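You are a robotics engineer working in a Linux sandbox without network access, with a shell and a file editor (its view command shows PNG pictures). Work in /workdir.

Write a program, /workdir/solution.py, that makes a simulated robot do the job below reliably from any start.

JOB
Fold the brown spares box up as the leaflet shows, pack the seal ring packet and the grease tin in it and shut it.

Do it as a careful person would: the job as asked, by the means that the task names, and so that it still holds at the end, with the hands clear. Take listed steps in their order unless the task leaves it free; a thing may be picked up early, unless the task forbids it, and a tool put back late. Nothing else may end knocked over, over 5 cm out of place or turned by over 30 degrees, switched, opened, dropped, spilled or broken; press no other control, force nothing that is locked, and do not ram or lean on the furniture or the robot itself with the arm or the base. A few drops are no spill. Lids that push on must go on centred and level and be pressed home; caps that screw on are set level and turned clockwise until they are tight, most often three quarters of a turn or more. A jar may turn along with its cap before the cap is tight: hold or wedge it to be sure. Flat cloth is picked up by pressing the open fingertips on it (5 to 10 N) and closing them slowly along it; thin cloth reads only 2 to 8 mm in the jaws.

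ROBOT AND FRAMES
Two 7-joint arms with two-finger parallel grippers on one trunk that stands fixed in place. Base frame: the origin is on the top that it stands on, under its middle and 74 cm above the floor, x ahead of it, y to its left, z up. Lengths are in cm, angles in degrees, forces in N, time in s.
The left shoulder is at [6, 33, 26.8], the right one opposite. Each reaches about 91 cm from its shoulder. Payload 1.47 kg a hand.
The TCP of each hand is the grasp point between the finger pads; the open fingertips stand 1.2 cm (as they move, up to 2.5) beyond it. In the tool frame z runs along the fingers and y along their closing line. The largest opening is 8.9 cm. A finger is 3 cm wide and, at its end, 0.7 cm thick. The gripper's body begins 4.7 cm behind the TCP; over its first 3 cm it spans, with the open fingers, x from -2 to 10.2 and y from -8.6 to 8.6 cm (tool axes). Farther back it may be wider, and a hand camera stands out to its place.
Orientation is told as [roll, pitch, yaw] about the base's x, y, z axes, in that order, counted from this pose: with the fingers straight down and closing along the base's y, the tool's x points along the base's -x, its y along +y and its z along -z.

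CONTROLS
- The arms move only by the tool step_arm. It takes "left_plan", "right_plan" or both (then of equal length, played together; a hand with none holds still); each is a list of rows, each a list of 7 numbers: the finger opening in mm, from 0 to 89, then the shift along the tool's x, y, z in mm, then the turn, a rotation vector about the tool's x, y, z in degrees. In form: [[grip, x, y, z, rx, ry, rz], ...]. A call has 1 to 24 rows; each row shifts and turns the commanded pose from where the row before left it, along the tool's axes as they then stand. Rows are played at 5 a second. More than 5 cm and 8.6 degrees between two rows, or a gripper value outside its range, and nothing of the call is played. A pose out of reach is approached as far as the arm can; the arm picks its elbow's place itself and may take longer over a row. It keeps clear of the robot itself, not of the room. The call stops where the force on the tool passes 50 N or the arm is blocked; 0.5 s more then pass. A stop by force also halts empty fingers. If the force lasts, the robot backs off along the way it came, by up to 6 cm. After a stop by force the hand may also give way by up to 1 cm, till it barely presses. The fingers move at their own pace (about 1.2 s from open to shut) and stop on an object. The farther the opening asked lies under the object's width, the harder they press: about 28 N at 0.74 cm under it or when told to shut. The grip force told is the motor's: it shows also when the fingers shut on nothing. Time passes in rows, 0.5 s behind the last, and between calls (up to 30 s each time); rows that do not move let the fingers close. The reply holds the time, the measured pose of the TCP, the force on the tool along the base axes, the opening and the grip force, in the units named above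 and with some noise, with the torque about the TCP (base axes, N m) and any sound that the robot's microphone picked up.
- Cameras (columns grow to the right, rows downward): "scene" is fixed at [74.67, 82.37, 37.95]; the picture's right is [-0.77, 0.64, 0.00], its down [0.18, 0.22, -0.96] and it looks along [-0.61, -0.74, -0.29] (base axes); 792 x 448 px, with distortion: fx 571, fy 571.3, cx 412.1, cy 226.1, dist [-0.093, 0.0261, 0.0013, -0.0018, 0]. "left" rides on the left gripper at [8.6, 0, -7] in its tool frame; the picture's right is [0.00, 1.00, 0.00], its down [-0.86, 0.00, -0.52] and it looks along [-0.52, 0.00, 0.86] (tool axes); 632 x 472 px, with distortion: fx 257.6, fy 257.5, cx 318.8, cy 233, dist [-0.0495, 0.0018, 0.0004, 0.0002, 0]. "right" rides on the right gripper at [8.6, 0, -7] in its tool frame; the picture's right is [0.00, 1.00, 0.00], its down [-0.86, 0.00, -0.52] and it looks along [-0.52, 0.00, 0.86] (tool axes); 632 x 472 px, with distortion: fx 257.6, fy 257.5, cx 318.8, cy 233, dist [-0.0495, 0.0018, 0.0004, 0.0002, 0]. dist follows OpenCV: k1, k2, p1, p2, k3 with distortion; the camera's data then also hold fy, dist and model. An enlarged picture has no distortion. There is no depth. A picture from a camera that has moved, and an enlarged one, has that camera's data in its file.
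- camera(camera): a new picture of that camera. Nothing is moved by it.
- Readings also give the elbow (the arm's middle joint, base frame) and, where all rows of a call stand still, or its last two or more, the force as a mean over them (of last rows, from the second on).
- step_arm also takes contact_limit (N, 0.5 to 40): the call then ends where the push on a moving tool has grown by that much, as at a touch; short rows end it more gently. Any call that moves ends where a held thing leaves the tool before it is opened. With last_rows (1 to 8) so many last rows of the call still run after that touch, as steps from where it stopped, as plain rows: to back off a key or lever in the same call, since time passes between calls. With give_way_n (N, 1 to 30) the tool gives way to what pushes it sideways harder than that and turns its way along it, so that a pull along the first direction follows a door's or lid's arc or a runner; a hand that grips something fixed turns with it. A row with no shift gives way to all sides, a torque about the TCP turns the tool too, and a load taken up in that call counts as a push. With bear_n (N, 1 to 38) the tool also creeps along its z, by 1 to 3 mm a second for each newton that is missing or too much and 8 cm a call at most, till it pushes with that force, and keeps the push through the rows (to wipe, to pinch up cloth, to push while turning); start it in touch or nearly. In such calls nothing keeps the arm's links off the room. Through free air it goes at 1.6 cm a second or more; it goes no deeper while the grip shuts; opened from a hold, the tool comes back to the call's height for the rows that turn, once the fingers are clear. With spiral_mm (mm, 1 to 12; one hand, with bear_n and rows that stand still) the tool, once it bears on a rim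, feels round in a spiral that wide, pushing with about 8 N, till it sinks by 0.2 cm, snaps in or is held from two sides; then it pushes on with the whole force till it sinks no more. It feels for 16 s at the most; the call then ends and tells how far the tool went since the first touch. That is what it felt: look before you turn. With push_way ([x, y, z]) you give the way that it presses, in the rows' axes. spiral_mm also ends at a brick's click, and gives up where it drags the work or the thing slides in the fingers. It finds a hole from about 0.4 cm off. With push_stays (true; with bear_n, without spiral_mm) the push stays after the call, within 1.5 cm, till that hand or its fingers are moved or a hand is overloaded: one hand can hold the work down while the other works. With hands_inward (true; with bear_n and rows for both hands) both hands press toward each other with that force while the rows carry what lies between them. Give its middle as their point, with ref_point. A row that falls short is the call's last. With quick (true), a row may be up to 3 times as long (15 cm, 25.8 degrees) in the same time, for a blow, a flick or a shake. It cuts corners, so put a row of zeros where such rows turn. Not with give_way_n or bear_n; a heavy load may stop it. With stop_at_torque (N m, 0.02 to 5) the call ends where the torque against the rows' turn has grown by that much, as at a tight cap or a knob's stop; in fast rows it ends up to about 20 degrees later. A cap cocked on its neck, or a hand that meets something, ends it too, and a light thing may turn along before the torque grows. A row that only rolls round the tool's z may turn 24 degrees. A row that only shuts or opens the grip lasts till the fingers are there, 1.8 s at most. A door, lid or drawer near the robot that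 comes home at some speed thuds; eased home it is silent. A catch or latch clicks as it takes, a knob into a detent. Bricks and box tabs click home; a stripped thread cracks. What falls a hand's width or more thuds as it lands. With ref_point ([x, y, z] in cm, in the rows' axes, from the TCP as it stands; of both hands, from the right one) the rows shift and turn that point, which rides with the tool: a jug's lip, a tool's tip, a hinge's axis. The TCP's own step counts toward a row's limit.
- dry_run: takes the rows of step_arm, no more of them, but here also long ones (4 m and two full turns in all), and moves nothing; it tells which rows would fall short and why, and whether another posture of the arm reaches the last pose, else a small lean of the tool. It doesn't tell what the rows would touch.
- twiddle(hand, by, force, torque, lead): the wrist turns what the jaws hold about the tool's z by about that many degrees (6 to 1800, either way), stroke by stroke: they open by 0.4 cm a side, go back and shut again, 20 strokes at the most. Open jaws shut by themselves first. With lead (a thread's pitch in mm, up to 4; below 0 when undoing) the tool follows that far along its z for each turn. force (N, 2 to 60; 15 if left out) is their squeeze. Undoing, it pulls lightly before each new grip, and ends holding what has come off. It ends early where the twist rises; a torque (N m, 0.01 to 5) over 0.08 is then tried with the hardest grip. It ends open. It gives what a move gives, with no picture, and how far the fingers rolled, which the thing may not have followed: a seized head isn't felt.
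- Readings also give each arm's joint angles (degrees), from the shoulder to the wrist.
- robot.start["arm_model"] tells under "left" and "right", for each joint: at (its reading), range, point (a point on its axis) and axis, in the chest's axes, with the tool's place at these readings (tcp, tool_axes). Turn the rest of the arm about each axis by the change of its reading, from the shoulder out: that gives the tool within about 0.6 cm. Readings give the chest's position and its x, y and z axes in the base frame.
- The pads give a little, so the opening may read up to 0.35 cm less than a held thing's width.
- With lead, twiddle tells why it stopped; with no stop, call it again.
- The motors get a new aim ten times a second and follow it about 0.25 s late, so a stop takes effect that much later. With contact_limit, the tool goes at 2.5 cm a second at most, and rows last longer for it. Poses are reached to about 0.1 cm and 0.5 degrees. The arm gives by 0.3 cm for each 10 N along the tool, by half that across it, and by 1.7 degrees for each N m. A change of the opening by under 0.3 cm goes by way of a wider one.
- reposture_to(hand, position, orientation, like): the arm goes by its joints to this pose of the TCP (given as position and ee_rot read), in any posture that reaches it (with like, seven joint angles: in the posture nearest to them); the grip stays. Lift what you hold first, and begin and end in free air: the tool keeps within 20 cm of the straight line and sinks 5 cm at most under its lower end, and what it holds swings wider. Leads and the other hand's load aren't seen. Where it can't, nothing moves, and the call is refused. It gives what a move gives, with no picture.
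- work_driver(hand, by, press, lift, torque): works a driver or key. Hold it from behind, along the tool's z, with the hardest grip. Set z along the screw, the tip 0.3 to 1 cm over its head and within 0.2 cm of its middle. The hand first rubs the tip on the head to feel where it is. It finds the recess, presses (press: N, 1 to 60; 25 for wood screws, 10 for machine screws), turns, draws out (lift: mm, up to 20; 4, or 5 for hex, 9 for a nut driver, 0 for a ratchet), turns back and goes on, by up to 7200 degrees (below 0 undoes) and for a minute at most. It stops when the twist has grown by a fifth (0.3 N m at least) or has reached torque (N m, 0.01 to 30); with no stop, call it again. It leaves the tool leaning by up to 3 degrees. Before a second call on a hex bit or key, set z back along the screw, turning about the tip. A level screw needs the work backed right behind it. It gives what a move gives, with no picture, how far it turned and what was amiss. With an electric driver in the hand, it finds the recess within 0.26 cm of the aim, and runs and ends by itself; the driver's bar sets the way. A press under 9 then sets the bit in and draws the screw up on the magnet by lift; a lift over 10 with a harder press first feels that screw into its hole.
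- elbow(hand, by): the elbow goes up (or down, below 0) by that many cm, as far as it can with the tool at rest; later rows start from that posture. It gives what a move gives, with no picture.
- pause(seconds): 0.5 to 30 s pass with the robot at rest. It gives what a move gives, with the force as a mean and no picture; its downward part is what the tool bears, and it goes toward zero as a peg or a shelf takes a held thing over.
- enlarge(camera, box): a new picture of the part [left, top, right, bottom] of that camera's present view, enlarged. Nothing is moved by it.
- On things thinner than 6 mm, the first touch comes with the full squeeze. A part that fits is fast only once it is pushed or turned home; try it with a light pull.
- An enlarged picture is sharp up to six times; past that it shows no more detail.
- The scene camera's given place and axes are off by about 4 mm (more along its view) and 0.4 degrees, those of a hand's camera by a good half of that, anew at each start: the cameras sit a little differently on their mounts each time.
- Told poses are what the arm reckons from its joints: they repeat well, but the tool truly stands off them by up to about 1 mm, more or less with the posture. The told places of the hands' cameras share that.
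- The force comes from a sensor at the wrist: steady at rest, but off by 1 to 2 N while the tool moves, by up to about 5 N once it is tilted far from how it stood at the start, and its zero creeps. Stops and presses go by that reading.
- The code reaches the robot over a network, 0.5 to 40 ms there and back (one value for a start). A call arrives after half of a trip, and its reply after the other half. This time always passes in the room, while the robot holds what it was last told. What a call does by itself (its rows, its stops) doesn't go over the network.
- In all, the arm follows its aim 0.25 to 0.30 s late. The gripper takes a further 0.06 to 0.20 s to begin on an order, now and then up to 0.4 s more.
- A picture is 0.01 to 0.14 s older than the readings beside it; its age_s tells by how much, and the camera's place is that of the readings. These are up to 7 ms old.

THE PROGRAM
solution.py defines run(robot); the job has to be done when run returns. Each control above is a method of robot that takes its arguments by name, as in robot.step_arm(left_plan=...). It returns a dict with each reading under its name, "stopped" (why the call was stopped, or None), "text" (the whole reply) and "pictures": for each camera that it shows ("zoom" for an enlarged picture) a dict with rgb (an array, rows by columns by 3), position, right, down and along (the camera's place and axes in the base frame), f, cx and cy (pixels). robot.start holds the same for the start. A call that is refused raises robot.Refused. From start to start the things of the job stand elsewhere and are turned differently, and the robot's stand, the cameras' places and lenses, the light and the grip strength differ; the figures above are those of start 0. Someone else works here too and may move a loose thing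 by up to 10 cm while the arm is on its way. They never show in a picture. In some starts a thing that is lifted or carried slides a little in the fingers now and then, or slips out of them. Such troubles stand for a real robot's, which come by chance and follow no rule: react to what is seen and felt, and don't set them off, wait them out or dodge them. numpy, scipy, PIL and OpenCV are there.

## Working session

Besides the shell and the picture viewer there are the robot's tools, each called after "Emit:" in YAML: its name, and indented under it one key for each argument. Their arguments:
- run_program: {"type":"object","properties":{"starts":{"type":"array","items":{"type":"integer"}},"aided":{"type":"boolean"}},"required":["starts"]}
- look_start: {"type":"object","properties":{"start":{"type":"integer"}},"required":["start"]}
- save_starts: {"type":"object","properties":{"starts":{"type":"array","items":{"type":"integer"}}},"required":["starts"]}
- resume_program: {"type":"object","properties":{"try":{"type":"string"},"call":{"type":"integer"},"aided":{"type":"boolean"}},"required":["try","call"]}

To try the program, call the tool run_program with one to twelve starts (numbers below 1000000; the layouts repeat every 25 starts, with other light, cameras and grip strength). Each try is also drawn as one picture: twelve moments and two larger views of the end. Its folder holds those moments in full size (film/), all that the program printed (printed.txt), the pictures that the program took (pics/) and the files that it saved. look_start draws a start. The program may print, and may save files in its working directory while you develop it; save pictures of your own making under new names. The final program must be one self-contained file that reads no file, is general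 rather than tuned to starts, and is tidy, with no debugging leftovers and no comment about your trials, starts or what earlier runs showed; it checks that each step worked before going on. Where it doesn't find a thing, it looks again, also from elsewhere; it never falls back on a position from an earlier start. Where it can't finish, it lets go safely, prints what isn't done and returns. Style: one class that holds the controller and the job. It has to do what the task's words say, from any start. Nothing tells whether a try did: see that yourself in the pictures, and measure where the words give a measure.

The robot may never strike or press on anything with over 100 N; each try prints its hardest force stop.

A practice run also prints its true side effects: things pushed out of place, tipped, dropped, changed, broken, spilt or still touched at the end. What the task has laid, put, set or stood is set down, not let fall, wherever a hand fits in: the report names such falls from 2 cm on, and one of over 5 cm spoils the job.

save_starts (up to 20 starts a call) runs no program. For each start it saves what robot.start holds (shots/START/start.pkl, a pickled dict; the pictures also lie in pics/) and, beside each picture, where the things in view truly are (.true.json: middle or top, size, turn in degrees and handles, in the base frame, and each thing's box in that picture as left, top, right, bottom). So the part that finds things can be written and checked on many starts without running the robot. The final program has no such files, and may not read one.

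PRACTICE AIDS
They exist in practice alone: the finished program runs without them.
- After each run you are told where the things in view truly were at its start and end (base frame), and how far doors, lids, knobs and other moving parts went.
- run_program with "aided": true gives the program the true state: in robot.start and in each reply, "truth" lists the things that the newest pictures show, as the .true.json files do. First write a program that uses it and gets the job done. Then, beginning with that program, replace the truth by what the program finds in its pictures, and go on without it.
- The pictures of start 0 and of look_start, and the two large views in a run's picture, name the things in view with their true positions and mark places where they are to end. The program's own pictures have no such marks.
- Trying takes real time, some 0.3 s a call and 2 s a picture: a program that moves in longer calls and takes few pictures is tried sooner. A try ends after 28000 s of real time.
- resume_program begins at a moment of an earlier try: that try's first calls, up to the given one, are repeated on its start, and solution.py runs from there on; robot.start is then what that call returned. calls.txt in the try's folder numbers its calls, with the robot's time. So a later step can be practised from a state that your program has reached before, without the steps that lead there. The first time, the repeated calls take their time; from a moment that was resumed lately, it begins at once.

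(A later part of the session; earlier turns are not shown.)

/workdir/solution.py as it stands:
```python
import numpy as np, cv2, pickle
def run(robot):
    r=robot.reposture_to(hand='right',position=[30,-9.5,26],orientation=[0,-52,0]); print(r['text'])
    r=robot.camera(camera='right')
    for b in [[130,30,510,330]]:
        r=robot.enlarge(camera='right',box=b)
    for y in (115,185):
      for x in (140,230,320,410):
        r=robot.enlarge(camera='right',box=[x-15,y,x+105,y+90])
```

View /tmp/b.png

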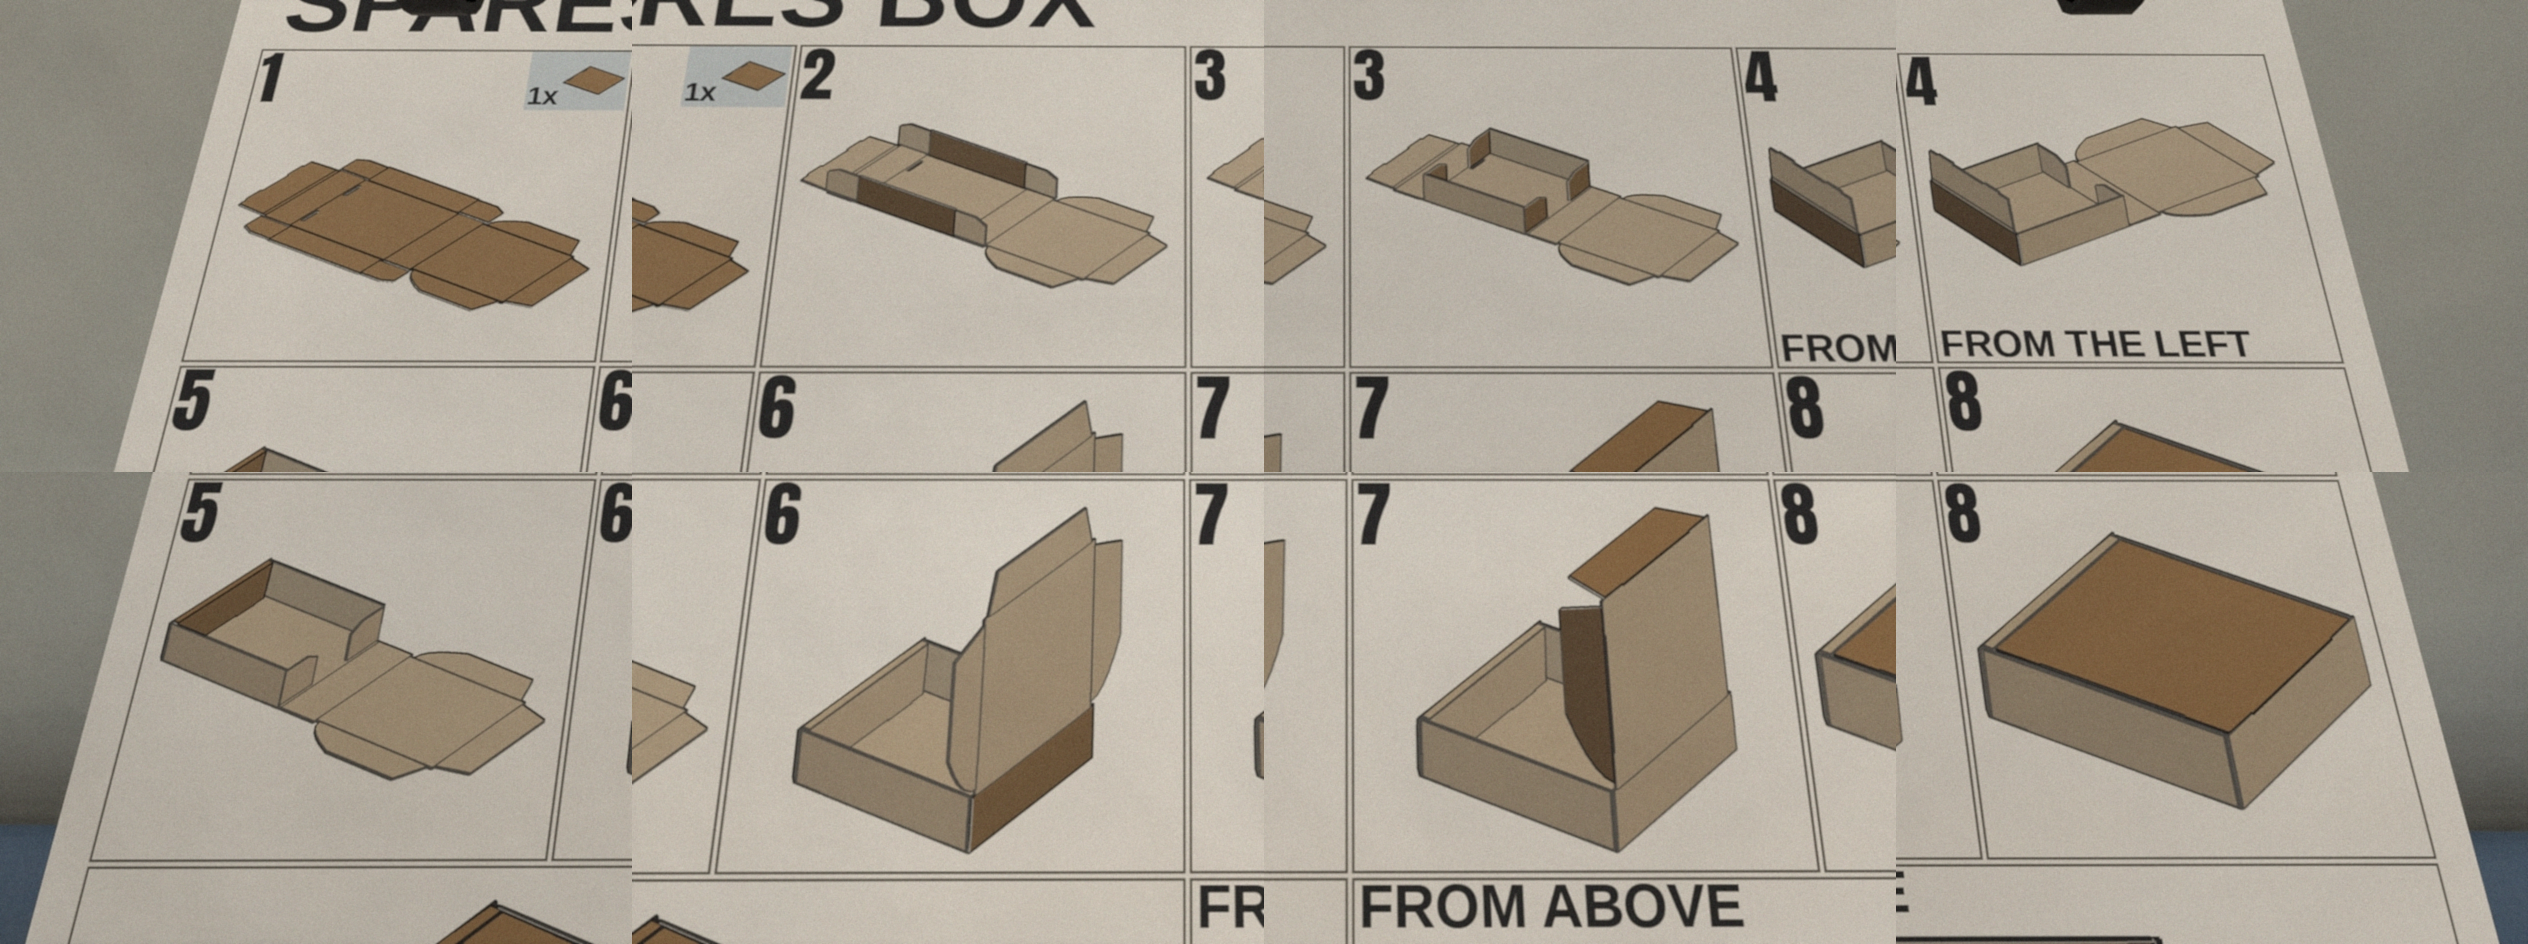

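```bash
mkdir -p /workdir/dev; cd /workdir; cat > dev/base.py <<'E'
import numpy as np, cv2, pickle, time, os
from scipy.spatial.transform import Rotation as Rot
np.set_printoptions(precision=2, suppress=True, linewidth=160)
R0 = np.diag([-1., 1., -1.])
def rpy(r, p, y): return Rot.from_euler('xyz', [r, p, y], degrees=True).as_matrix() @ R0
def to_rpy(R): return Rot.from_matrix(R @ R0).as_euler('xyz', degrees=True)
def rot(axis, deg): 
    a=np.asarray(axis,float); return Rot.from_rotvec(a/np.linalg.norm(a)*np.radians(deg)).as_matrix()
def V(*a): return np.array(a, float)
class B:
    def __init__(s, robot):
        s.r = robot; s.last = robot.start
        s.p = {}; s.R = {}; s.g = {}
        for h in ('left', 'right'):
            s.sync(h); s.g[h] = min(89, max(0, s.last[h + '_opening'] * 10))
    def sync(s, h):
        s.p[h] = V(*s.last[h + '_position']); s.R[h] = rpy(*s.last[h + '_ee_rot'])
    def pos(s,h): return V(*s.last[h+'_position'])
    def F(s,h): return V(*s.last[h+'_contact_force'])
    def line(s, h, p=None, R=None, g=None, v=4.5, w=8, start=None):
        p0, R0_, g0 = start or (s.p[h], s.R[h], s.g[h])
        p = p0 if p is None else V(*p); R = R0_ if R is None else R; g = g0 if g is None else g
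        rv = Rot.from_matrix(R0_.T @ R).as_rotvec()
        n = int(max(1, np.ceil(np.linalg.norm(p - p0) / v), np.ceil(np.degrees(np.linalg.norm(rv)) / w)))
        return [(p0 + (p - p0) * k / n, R0_ @ Rot.from_rotvec(rv * k / n).as_matrix(), g) for k in range(1, n + 1)]
    def play(s, paths, **kw):
        n = max(len(x) for x in paths.values())
        for a in range(0, n, 24):
            plans = {}
            for h, path in paths.items():
                rows = []
                for k in range(a, min(n, a + 24)):
                    p, R, g = path[min(k, len(path) - 1)]
                    rows.append([float(g)] + [float(x) for x in s.R[h].T @ (p - s.p[h]) * 10] + [float(x) for x in Rot.from_matrix(s.R[h].T @ R).as_rotvec(degrees=True)])
                    s.p[h], s.R[h], s.g[h] = p, R, g
                plans[h + '_plan'] = rows
            s.last = s.r.step_arm(**plans, **kw)
            if s.last['stopped'] or 'bear_n' in kw or 'give_way_n' in kw:
                for h in paths: s.sync(h)
            if s.last['stopped']:
                print('STOP', s.last['stopped']); return False
        return True
    def go(s, h, p=None, R=None, g=None, v=4.5, w=8, **kw):
        return s.play({h: s.line(h, p, R, g, v, w)}, **kw)
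    def repo(s, h, p, R, like=None):
        kw = {} if like is None else {'like': [float(x) for x in like]}
        s.last = s.r.reposture_to(hand=h, position=[float(x) for x in p], orientation=[float(x) for x in to_rpy(R)], **kw)
        s.p[h], s.R[h] = V(*p), R
        if s.last['stopped']: print('STOP', s.last['stopped']); s.sync(h)
    def say(s, h, tag=''):
        L = s.last
        print(tag, 't%.1f' % L['t'], h, 'cmd', s.p[h], 'is', L[h + '_position'], L[h + '_ee_rot'], 'F', L[h + '_contact_force'], 'g', L[h + '_opening'], 'q', L[h+'_joint angles'])
    def truth(s, r=None):
        r = r or s.last
        t = r['truth']
        if isinstance(t, dict): t = t.get('things', t)
        return {x['name'].replace('brown spares box', '').strip() or 'box': x for x in t}
    def angles(s, r=None):
        T = s.truth(r)
        return ' '.join('%s=%.0f' % (''.join(w[0] for w in k.split()).upper(), x['now']) for k, x in sorted(T.items()) if 'now' in x) + (' box %s %s tilt %s' % (T['box']['centre'], T['box']['yaw'], T['box']['tilt']) if 'box' in T else '')
E
cat > dev/e1.py <<'E'
def run(robot):
    b = B(robot); print(os.getcwd()); t0=time.time()
    print(type(robot.start['truth']))
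    b.go('right', [30, -25, 25]); b.say('right')
    b.go('left', [35, 10, 25]); b.say('left')
    b.go('left', [28, 5, 22], rpy(0, 31, 0)); b.say('left')
    r = robot.camera(camera='left'); print(b.angles(r)); print(r['text'])
    for box in ([150,80,390,260],[150,220,390,400],[300,80,540,260],[300,220,540,400]): robot.enlarge(camera='left', box=box)
    b.go('left', [30, 33, 22], rpy(0, 31, 0)); b.say('left')
    r = robot.camera(camera='left'); print(b.angles(r)); print(b.truth(r))
    for box in ([150,80,390,260],[150,220,390,400],[250,80,490,260],[250,220,490,400]): robot.enlarge(camera='left', box=box)
    print(b.angles())
    b.go('left', [35, 15, 25], rpy(0,0,0), g=89); b.say('left')
    b.go('right', [35, -10, 33], rot([0,0,1],90)@rpy(0,-59,0)); b.say('right')
    for g,yaw in ((89,0),(89,-90),(40,-90),(0,-90),(0,0)):
        b.go('left', R=rpy(0,0,yaw)); b.go('left', g=g); b.say('left')
        robot.camera(camera='right')
        robot.enlarge(camera='right', box=[180,160,460,370])
        robot.enlarge(camera='right', box=[250,170,390,275])
    print(time.time()-t0)
E
cat dev/base.py dev/e1.py > solution.py
```

```text
(no output)
```

Emit:
run_program:
  starts: [10]
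  aided: true

```text
start 10: the program ran to its end; ended at 28 s after 41 calls; force stops 0; side effects: none; picture: runs/005_start10/film.png
truly, at the start (base frame, cm): brown spares box middle [23.7, 7.5, 0.2], turned 1.0 degrees; seal ring packet middle [24.5, -26.1, 0.9], turned 120.0 degrees; brown spares box inside top [23.7, 7.7, 0.3], turned 1.0 degrees; grease tin middle [11.6, -23.1, 0.9], turned -118.0 degrees; brown spares box right side middle [35.6, 7.7, 0.2], turned to 0.0 degrees (shut 90.0, open 0.0); brown spares box right front ear middle [35.7, -4.6, 0.2], turned to -0.0 degrees (shut 90.0, open 0.0); brown spares box right back ear middle [35.4, 19.9, 0.2], turned to 0.0 degrees (shut 90.0, open 0.0); brown spares box front wall middle [23.9, -4.8, 0.2], turned to -0.0 degrees (shut 90.0, open 0.0); brown spares box back wall middle [23.6, 19.9, 0.2], turned to -0.0 degrees (shut 90.0, open 0.0); brown spares box wall top middle [23.9, -7.8, 0.2], turned to -0.0 degrees (shut 90.0, open 0.0); brown spares box inner wall middle [24.0, -10.7, 0.2], turned to -0.0 degrees (shut 90.0, open 0.0); brown spares box right lid wing middle [34.2, 32.1, 0.2], turned to 0.0 degrees (shut 90.0, open 0.0); brown spares box lid middle [23.5, 31.7, 0.2], turned to 0.0 degrees (shut 90.0, open 0.0); brown spares box left side middle [11.9, 7.4, 0.2], turned to 0.0 degrees (shut 90.0, open 0.0); brown spares box left front ear middle [12.1, -4.9, 0.2], turned to -0.0 degrees (shut 90.0, open 0.0); brown spares box left back ear middle [11.8, 19.6, 0.2], turned to 0.0 degrees (shut 90.0, open 0.0)
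truly, at the end (base frame, cm): brown spares box middle [23.7, 7.5, 0.2], turned 1.0 degrees; brown spares box inside top [23.7, 7.7, 0.3], turned 1.0 degrees; grease tin middle [11.6, -23.1, 0.9], turned -118.0 degrees; brown spares box right back ear middle [35.4, 19.9, 0.2], turned to 0.0 degrees (shut 90.0, open 0.0); brown spares box right side middle [35.6, 7.7, 0.2], turned to 0.0 degrees (shut 90.0, open 0.0); brown spares box back wall middle [23.6, 19.9, 0.2], turned to -0.0 degrees (shut 90.0, open 0.0); brown spares box right lid wing middle [34.2, 32.1, 0.2], turned to 0.0 degrees (shut 90.0, open 0.0); brown spares box right front ear middle [35.7, -4.6, 0.2], turned to -0.0 degrees (shut 90.0, open 0.0); brown spares box lid middle [23.5, 31.7, 0.2], turned to 0.0 degrees (shut 90.0, open 0.0); brown spares box front wall middle [23.9, -4.8, 0.2], turned to -0.0 degrees (shut 90.0, open 0.0); brown spares box left back ear middle [11.8, 19.6, 0.2], turned to 0.0 degrees (shut 90.0, open 0.0); brown spares box inner wall middle [24.0, -10.7, 0.2], turned to -0.0 degrees (shut 90.0, open 0.0); brown spares box left side middle [11.9, 7.4, 0.2], turned to 0.0 degrees (shut 90.0, open 0.0); brown spares box wall top middle [23.9, -7.8, 0.2], turned to -0.0 degrees (shut 90.0, open 0.0); brown spares box left lid wing middle [12.7, 31.9, 0.2], turned to 0.0 degrees (shut 90.0, open 0.0); brown spares box lid flap middle [23.3, 43.0, 0.2], turned to 0.0 degrees (shut 90.0, open 0.0)
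truly, parts that move: brown spares box right side turns from 90 (shut) to 0 (open) degrees: 0 at the start, 0 to 0 on the way, 0 at the end; brown spares box right front ear turns from 90 (shut) to 0 (open) degrees: -0 at the start, -0 to -0 on the way, -0 at the end; brown spares box right back ear turns from 90 (shut) to 0 (open) degrees: 0 at the start, 0 to 0 on the way, 0 at the end; brown spares box front wall turns from 90 (shut) to 0 (open) degrees: -0 at the start, -0 to -0 on the way, -0 at the end; brown spares box back wall turns from 90 (shut) to 0 (open) degrees: -0 at the start, -0 to -0 on the way, -0 at the end; brown spares box wall top turns from 90 (shut) to 0 (open) degrees: -0 at the start, -0 to -0 on the way, -0 at the end; brown spares box inner wall turns from 90 (shut) to 0 (open) degrees: -0 at the start, -0 to -0 on the way, -0 at the end; brown spares box right lid wing turns from 90 (shut) to 0 (open) degrees: 0 at the start, 0 to 0 on the way, 0 at the end
8, 31.6, 0.2], 'now': 0.0, 'shut_open': [90.0, 0.0]}, 'inner wall': {'name': 'brown spares box inner wall', 'centre': [24.0, -10.7, 0.2], 'handles': [[24.0, -12.5, 0.2]], 'moves': 'turns', 'axis': [-1.0, -0.01, 0.0], 'pivot': [23.9, -8.1, 0.2], 'now': -0.0, 'shut_open': [90.0, 0.0]}, 'wall top': {'name': 'brown spares box wall top', 'centre': [23.9, -7.8, 0.2], 'moves': 'turns', 'axis': [-1.0, -0.01, 0.0], 'pivot': [23.9, -7.4, 0.2], 'now': -0.0, 'shut_open': [90.0, 0.0]}, 'left back ear': {'name': 'brown spares box left back ear', 'centre': [11.8, 19.6, 0.2], 'handles': [[12.8, 21.9, 0.2]], 'moves': 'turns', 'axis': [1.0, 0.01, 0.0], 'pivot': [11.8, 16.7, 0.2], 'now': 0.0, 'shut_open': [90.0, 0.0]}, 'front wall': {'name': 'brown spares box front wall', 'centre': [23.9, -4.8, 0.2], 'moves':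 'turns', 'axis': [-1.0, -0.01, 0.0], 'pivot': [23.9, -2.1, 0.2], 'now': -0.0, 'shut_open': [90.0, 0.0]}, 'right front ear': {'name': 'brown spares box right front ear', 'centre': [35.7, -4.6, 0.2], 'handles': [[35.3, -6.9, 0.2]], 'moves': 'turns', 'axis': [-1.0, -0.01, 0.0], 'pivot': [35.7, -1.6, 0.2], 'now': -0.0, 'shut_open': [90.0, 0.0]}, 'right side': {'name': 'brown spares box right side', 'centre': [35.6, 7.7, 0.2], 'moves': 'turns', 'axis': [0.01, -1.0, 0.0], 'pivot': [32.9, 7.6, 0.2], 'now': 0.0, 'shut_open': [90.0, 0.0]}}
BW=-0 FW=-0 IW=-0 LBE=0 LLW=0 L=0 LF=0 RBE=0 RFE=-0 RLW=0 RS=0 WT=-0 box [23.7, 7.5, 0.2] 1.0 tilt 0
 t9.6 left cmd [35. 15. 25.] is [35.04, 15.03, 25.01] [-0.1, 0.0, -0.1] F [0.0, 0.3, 0.0] g 8.88 q [29.2, -26.0, 2.2, 138.2, 1.1, 67.7, -149.4]
 t12.8 right cmd [ 35. -10.  33.] is [35.02, -10.06, 33.05] [0.0, -59.1, 89.8] F [-0.2, 0.4, 0.5] g 8.88 q [-3.7, -35.8, 8.5, 147.8, 66.8, 77.7, 71.3]
 t14.3 left cmd [35. 15. 25.] is [35.04, 15.02, 25.01] [-0.1, 0.0, -0.1] F [0.0, 0.2, 0.0] g 8.88 q [29.2, -26.0, 2.2, 138.1, 1.1, 67.8, -149.4]
 t19.8 left cmd [35. 15. 25.] is [35.02, 14.96, 25.01] [0.1, 0.2, -90.1] F [0.0, 0.1, 0.0] g 8.88 q [139.1, -95.2, -48.4, 129.8, -64.8, 124.6, -175.2]
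 t22.0 left cmd [35. 15. 25.] is [35.02, 14.97, 25.01] [0.1, 0.2, -90.1] F [0.1, 0.3, 0.2] g 3.96 q [139.1, -95.2, -48.4, 129.8, -64.8, 124.7, -175.2]
 t24.5 left cmd [35. 15. 25.] is [35.03, 14.97, 25.01] [0.1, 0.2, -90.1] F [-0.1, 0.3, 0.0] g 0.0 q [139.1, -95.3, -48.4, 129.8, -64.8, 124.6, -175.2]
 t28.3 left cmd [35. 15. 25.] is [35.0, 15.0, 25.01] [0.2, -0.1, -0.2] F [-0.1, 0.1, 0.1] g 0.0 q [127.7, -81.7, -53.7, 131.4, -58.2, 110.3, -92.6]
31.188103675842285
```

```bash
cd /workdir/runs/005_start10/; head -c 600 printed.txt; ls pics/*.png | tr '\n' ' '; cat > /workdir/dev/vis.py <<'E'
import cv2,numpy as np,json,glob,sys
def load(f):
    c=json.load(open(f[:-4]+'.json')); c={k:(np.array(v) if isinstance(v,list) else v) for k,v in c.items()}; c['rgb']=cv2.imread(f)[:,:,::-1].copy(); return c
def proj(c,P):
    d=np.asarray(P,float)-c['position']; z=d@c['along']; x=d@c['right']/z; y=d@c['down']/z
    if c.get('dist') is not None:
        k1,k2,p1,p2,k3=c['dist']; r2=x*x+y*y; k=1+k1*r2+k2*r2*r2
        x,y=x*k+2*p1*x*y+p2*(r2+2*x*x), y*k+p1*(r2+2*y*y)+2*p2*x*y
        z=np.where(r2>4,-1,z)
    return np.stack([x*c['f']+c['cx'],y*c.get('fy',c['f'])+c['cy']],-1),z
def ortho(c,x0,x1,y0,y1,s,z=0.3):
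    X,Y=np.meshgrid(np.arange(x0,x1,1/s),np.arange(y0,y1,1/s),indexing='ij')
    uv,d=proj(c,np.stack([X,Y,X*0+z],-1)); uv[d<=0]=-10
    return cv2.remap(c['rgb'],uv[...,0].astype('f'),uv[...,1].astype('f'),cv2.INTER_CUBIC)
def mont(files,out,cols=3,w=632):
    ims=[]
    for f in files:
        a=cv2.imread(f) if isinstance(f,str) else f
        h=int(w*472/632); k=min(w/a.shape[1],h/a.shape[0]); a=cv2.resize(a,None,fx=k,fy=k,interpolation=cv2.INTER_AREA)
        if isinstance(f,str): cv2.putText(a,f.split('/')[-1][:-4],(3,14),0,0.5,(0,255,255),1)
        ims.append(a)
    H=max(a.shape[0] for a in ims); W=max(a.shape[1] for a in ims)
    ims=[cv2.copyMakeBorder(a,0,H-a.shape[0],0,W-a.shape[1],0) for a in ims]
    while len(ims)%cols: ims.append(ims[0]*0)
    cv2.imwrite(out,np.vstack([np.hstack(ims[i:i+cols]) for i in range(0,len(ims),cols)]))
if __name__=='__main__':
    mont(sys.argv[3:],'/tmp/a.png',int(sys.argv[1]),int(sys.argv[2]))
E
python3 -c "
import sys; sys.path.insert(0,'/workdir/dev')
from vis import *
fs=sorted(glob.glob('pics/*left.png'))[1:]
o=[ortho(load(f),6,41,-16,49,25) for f in fs]
a=o[0].copy(); a[:,900:]=o[1][:,900:]
cv2.imwrite('/tmp/b.png',a[:,:,::-1])
mont(sorted(glob.glob('pics/*zoom.png'))[-10:],'/tmp/a.png',4,480)
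"
```

```text
/workdir/runs/005_start10
<class 'list'>
 t1.6 right cmd [ 30. -25.  25.] is [29.95, -25.05, 24.98] [-0.1, -0.2, 0.0] F [-0.1, -0.1, 0.2] g 8.88 q [-35.7, -62.0, 37.4, 148.5, 32.4, 87.8, 162.8]
 t2.8 left cmd [35. 10. 25.] is [34.97, 10.06, 24.98] [-0.1, -0.3, 0.0] F [-0.1, 0.3, 0.0] g 8.88 q [29.8, -20.6, 7.7, 133.7, 2.9, 66.5, -144.2]
 t4.1 left cmd [28.  5. 22.] is [27.96, 4.99, 22.05] [-0.1, 30.8, -0.2] F [0.2, -0.3, 0.0] g 8.88 q [32.6, -2.5, 6.5, 121.5, 19.1, 86.2, -146.7]
BW=-0 FW=-0 IW=-0 LBE=0 LFE=-0 LS=0 L=0 RBE=0 RFE=-0 RLW=0 RS=0 WT=-0 box [23.7, 7.5, 0.2] 1.0 tilt 0
taken
 t7.1 lepics/000_left.png pics/000_right.png pics/000_scene.png pics/004_left.png pics/005_zoom.png pics/006_zoom.png pics/007_zoom.png pics/008_zoom.png pics/011_left.png pics/012_zoom.png pics/013_zoom.png pics/014_zoom.png pics/015_zoom.png pics/021_right.png pics/022_zoom.png pics/023_zoom.png pics/027_right.png pics/028_zoom.png pics/029_zoom.png pics/032_right.png pics/033_zoom.png pics/034_zoom.png pics/038_right.png pics/039_zoom.png pics/040_zoom.png pics/043_right.png pics/044_zoom.png pics/045_zoom.png 
```

View /tmp/b.png

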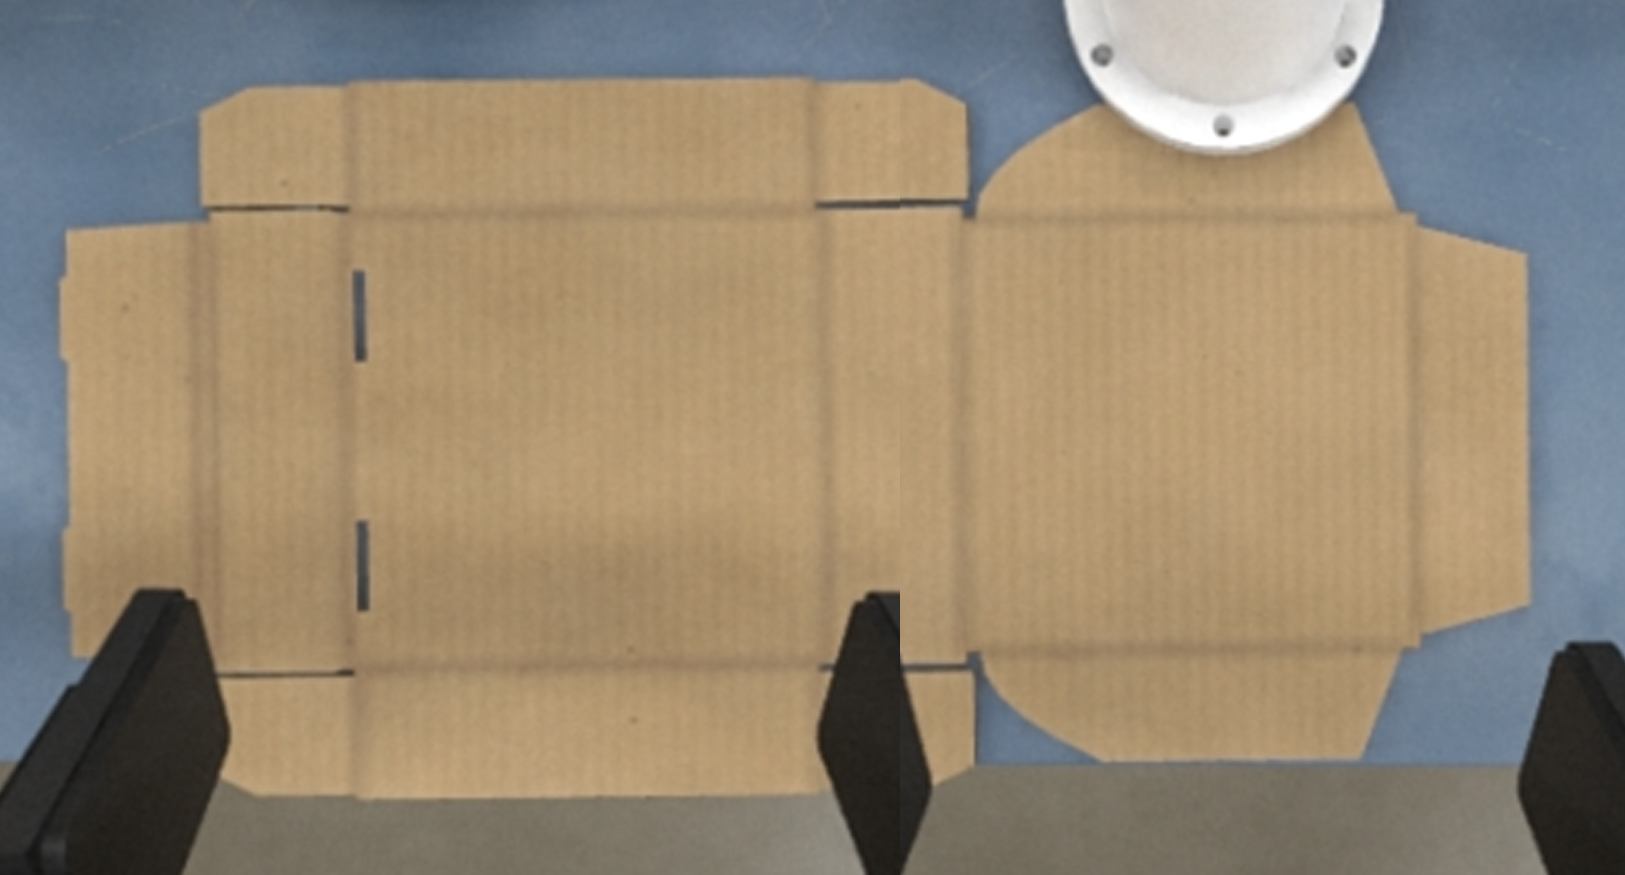

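View /tmp/a.png

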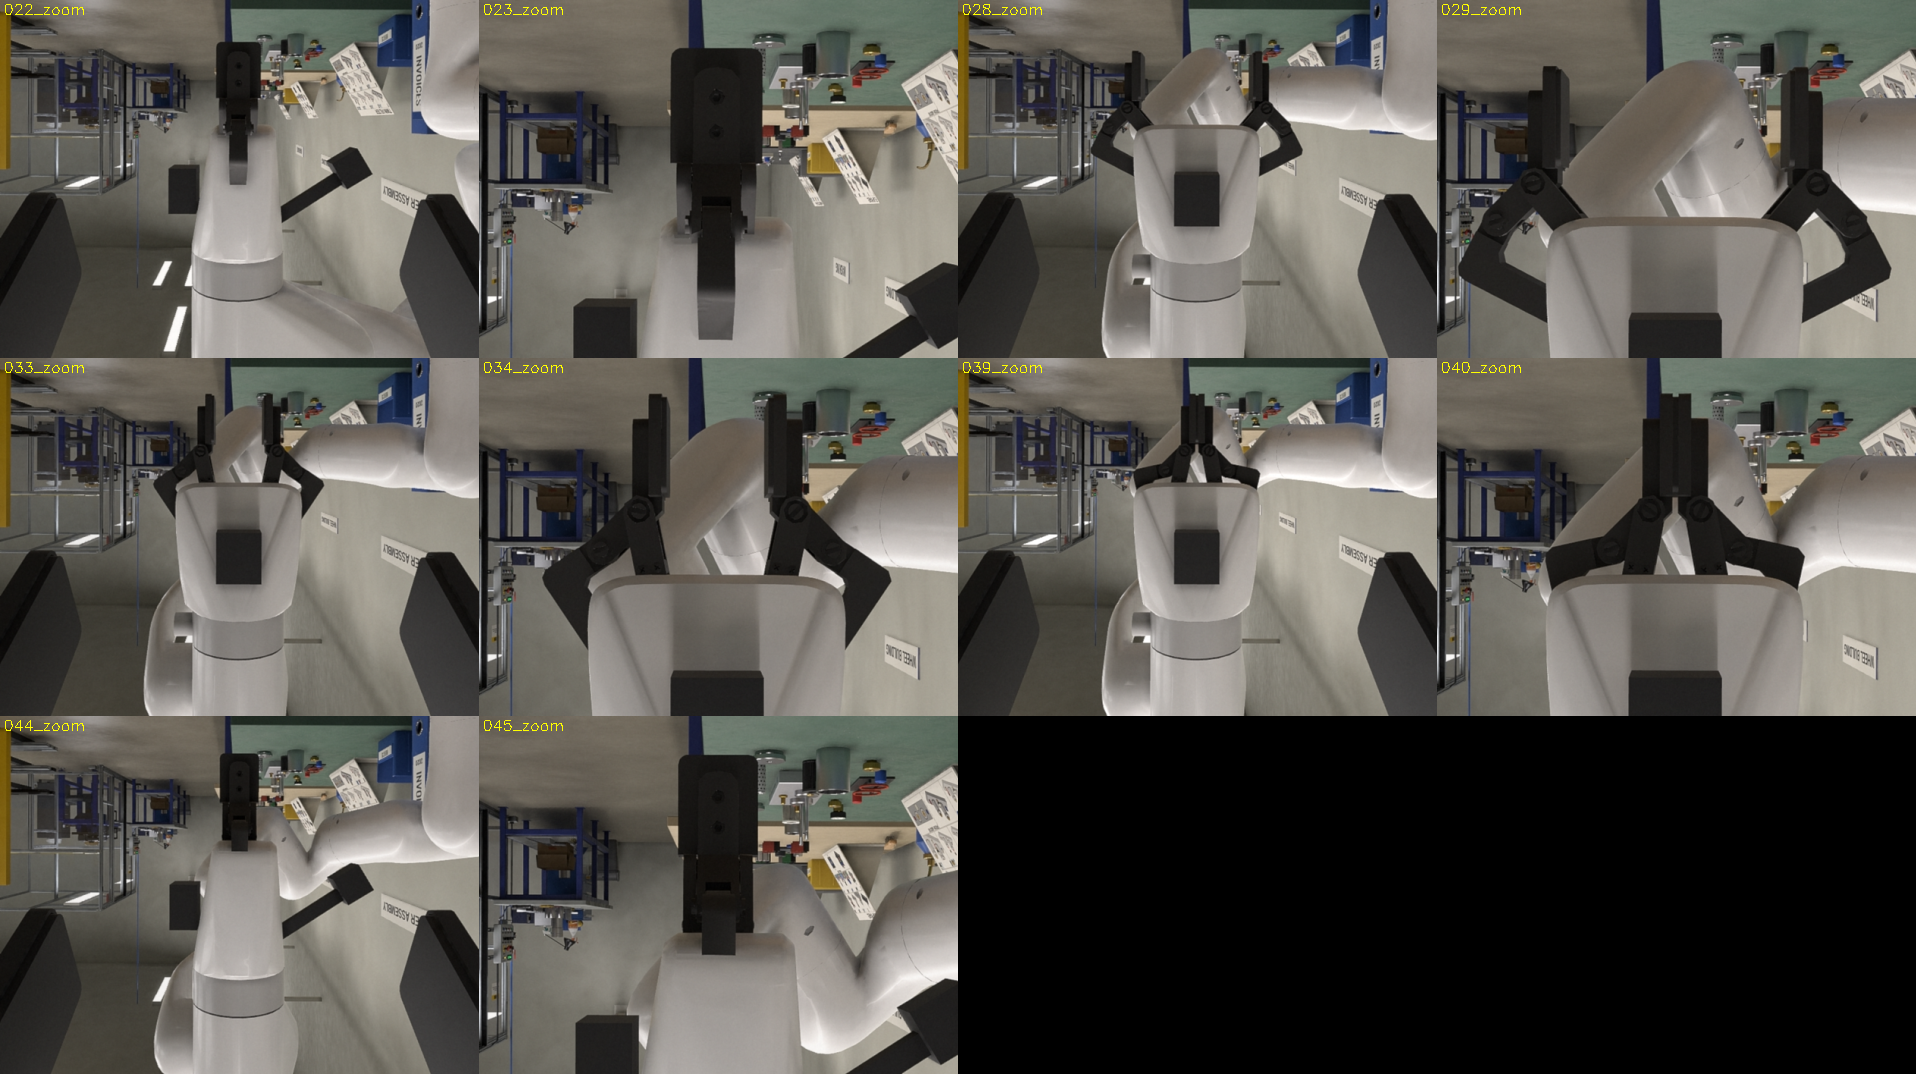

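```bash
cd /workdir/runs/005_start10/; python3 -c "
import sys; sys.path.insert(0,'/workdir/dev')
from vis import *
out=[]
for f,g in (('028','029'),('033','034'),('039','040'),('044','045')):
    s=22
    X,Z=np.meshgrid(np.arange(-11,11,1/s),np.arange(20,-4,-1/s))
    im=None
    for ff in (f,g):
        c=load(f'pics/{ff}_zoom.png')
        uv,d=proj(c,np.stack([X+35,X*0+15,Z+25],-1))
        a=cv2.remap(c['rgb'],uv[...,0].astype('f'),uv[...,1].astype('f'),cv2.INTER_LINEAR)
        im=a if im is None else np.where(a.sum(2,keepdims=True)>0,a,im)
    im=(255*(im/255)**.6).astype('uint8')[:,:,::-1].copy()
    for k in range(-10,11,2):
        cv2.line(im,((k+11)*s,0),((k+11)*s,999),(0,200,0) if k else (0,0,255),1)
    for k in range(-2,20,2):
        cv2.line(im,(0,(20-k)*s),(999,(20-k)*s),(0,200,0) if k else (0,0,255),1)
    out.append(im)
cv2.imwrite('/tmp/a.png',np.hstack(out))
# blank
s=28
V_,U=np.meshgrid(np.arange(-23,40,1/s),np.arange(-16,16,1/s))
a=np.radians(0.7); X=23.75+U*np.cos(a)-V_*np.sin(a); Y=7.52+U*np.sin(a)+V_*np.cos(a)
im=np.zeros(U.shape+(3,),'uint8')
for ff in ['011_left','004_left','005_zoom','006_zoom','007_zoom','008_zoom','012_zoom','014_zoom']:
    c=load(f'pics/{ff}.png'); uv,d=proj(c,np.stack([X,Y,X*0+.3],-1))
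    q=cv2.remap(c['rgb'],uv[...,0].astype('f'),uv[...,1].astype('f'),cv2.INTER_LINEAR)
    ok=(uv[...,0]>1)&(uv[...,0]<630)&(uv[...,1]>1)&(uv[...,1]<470)&(d>0)
    if ff=='004_left': ok&=V_<9
    im[ok]=q[ok]
im=im[:,:,::-1].copy()
for k in range(-22,40,1):
  for j in range(-15,16,1): cv2.circle(im,((k+23)*s,(j+16)*s),2 if (k%5==0 and j%5==0) else 1,(0,0,255) if (k%5==0 and j%5==0) else (0,0,0),-1)
cv2.imwrite('/tmp/b.png',im)
"; grep -o "'lid flap': {[^}]*}" printed.txt; grep -o "'left lid wing': {[^}]*}" printed.txt
```

```text
'lid flap': {'name': 'brown spares box lid flap', 'centre': [23.3, 43.0, 0.2], 'handles': [[23.3, 44.5, 0.2]], 'moves': 'turns', 'axis': [1.0, 0.01, 0.0], 'pivot': [23.3, 40.8, 0.2], 'now': 0.0, 'shut_open': [90.0, 0.0]}
'left lid wing': {'name': 'brown spares box left lid wing', 'centre': [12.7, 31.9, 0.2], 'handles': [[11.0, 33.1, 0.2]], 'moves': 'turns', 'axis': [-0.01, 1.0, 0.0], 'pivot': [14.8, 31.6, 0.2], 'now': 0.0, 'shut_open': [90.0, 0.0]}
```

View /tmp/b.png

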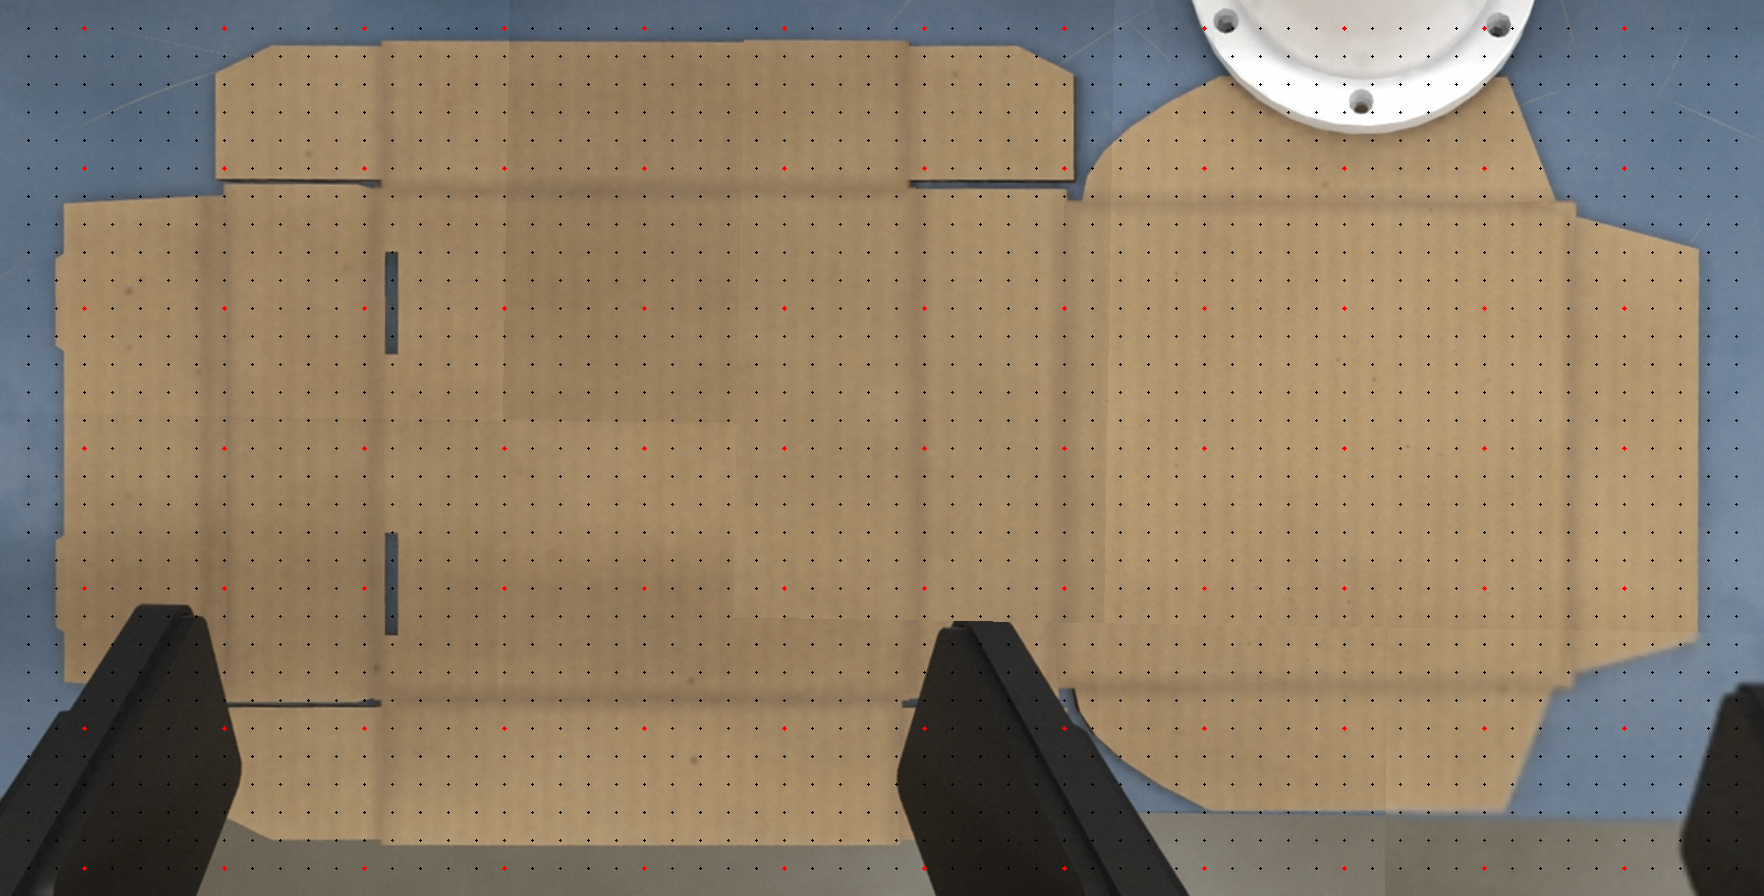

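View /tmp/a.png

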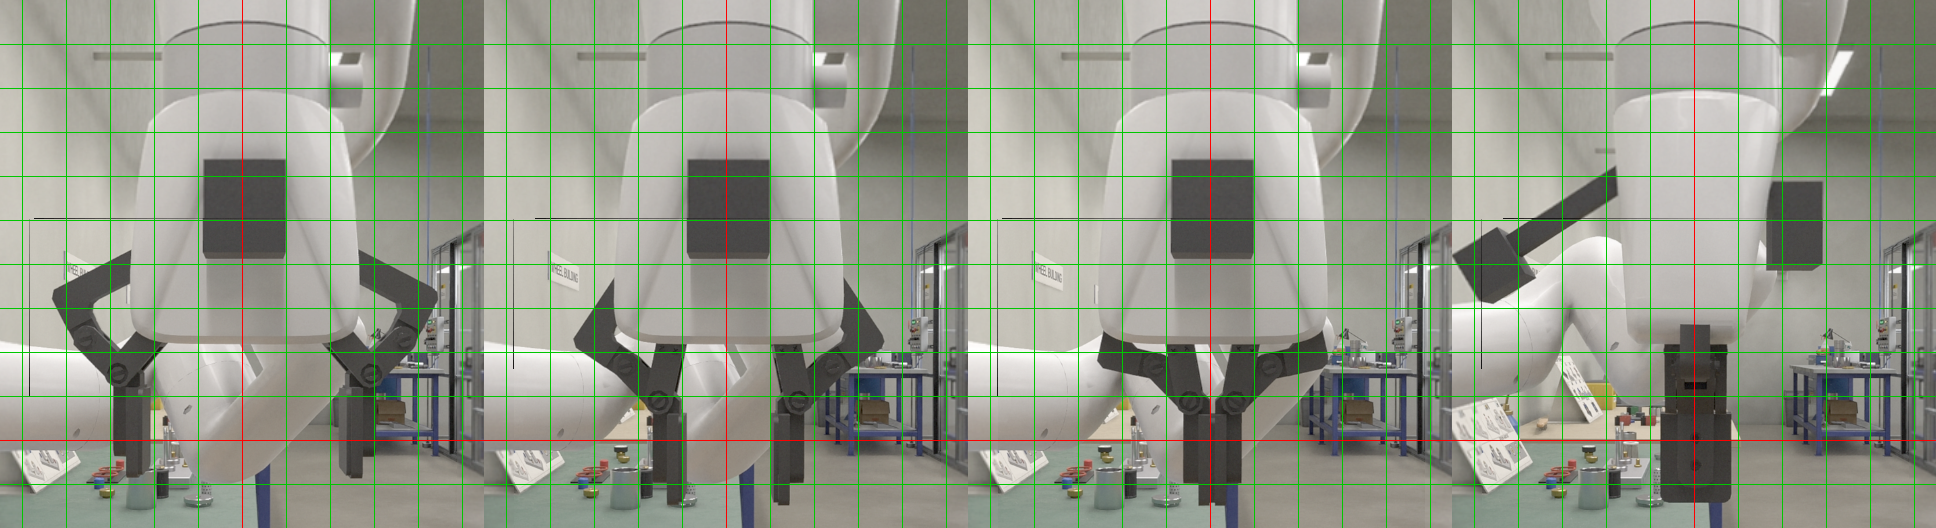

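```bash
cd /workdir; cat > dev/e2.py <<'E'
def run(robot):
    b = B(robot); t0=time.time()
    b.play({'left':b.line('left',g=0),'right':b.line('right',g=0)})
    b.repo('left', [24, 13, 12], rpy(0,0,-90)); b.say('left')
    b.repo('right', [34, -15, 12], rpy(0,0,90)); b.say('right')
    b.go('left',[24,13,3.6]); b.go('left',[24,13,2.0],v=0.1,contact_limit=3); b.say('left')
    b.go('left',b.p['left']+V(-3,-4,-0.1),v=0.5); b.say('left'); print(b.angles())
    robot.camera(camera='scene'); b.last=robot.pause(seconds=0.5); print(b.angles())
    b.go('left',b.p['left']+V(0,0,-0.4),v=0.5); b.say('left')
    T=b.truth(); c=V(*T['box']['centre']); a=T['box']['yaw']; Rb=rot([0,0,1],a); c[2]=0
    W=lambda u,v,z: c+Rb@V(u,v,z)
    v=-6
    b.go('right',W(15.8,v,8),rpy(0,0,90+a)); b.go('right',W(15.8,v,3.3))
    b.go('right',W(15.8,v,1.8),v=0.1,contact_limit=2); b.say('right'); z=b.pos('right')[2]+0.05
    for u in (15.4,15.1,15.0,14.9,14.8):
        b.go('right',W(u,v,z),v=0.2); print(u,b.F('right'),b.F('left'),b.angles())
    for th in (3,6,10,20,30,45,60):
        t=np.radians(th); b.go('right',W(9.15+.65+5.0*np.cos(t),v,z+4*np.sin(t)+(0.5*np.sin(t) if th<15 else 0)),v=0.2); print(th,b.F('right'),b.F('left'),b.angles())
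    for u,zz in ((14,3),(9.8,3.5),(14,3.5),(8,3.5),(13,3.5),(7,3),(13,3),(6,2.5),(13,3)):
        b.go('right',W(u,v,z+zz),v=0.5); print(u,zz,b.F('right'),b.F('left'),b.angles())
    b.last=robot.pause(seconds=10); print(b.angles())
    print(time.time()-t0)
E
cat dev/base.py dev/e2.py > solution.py
```

```text
(no output)
```

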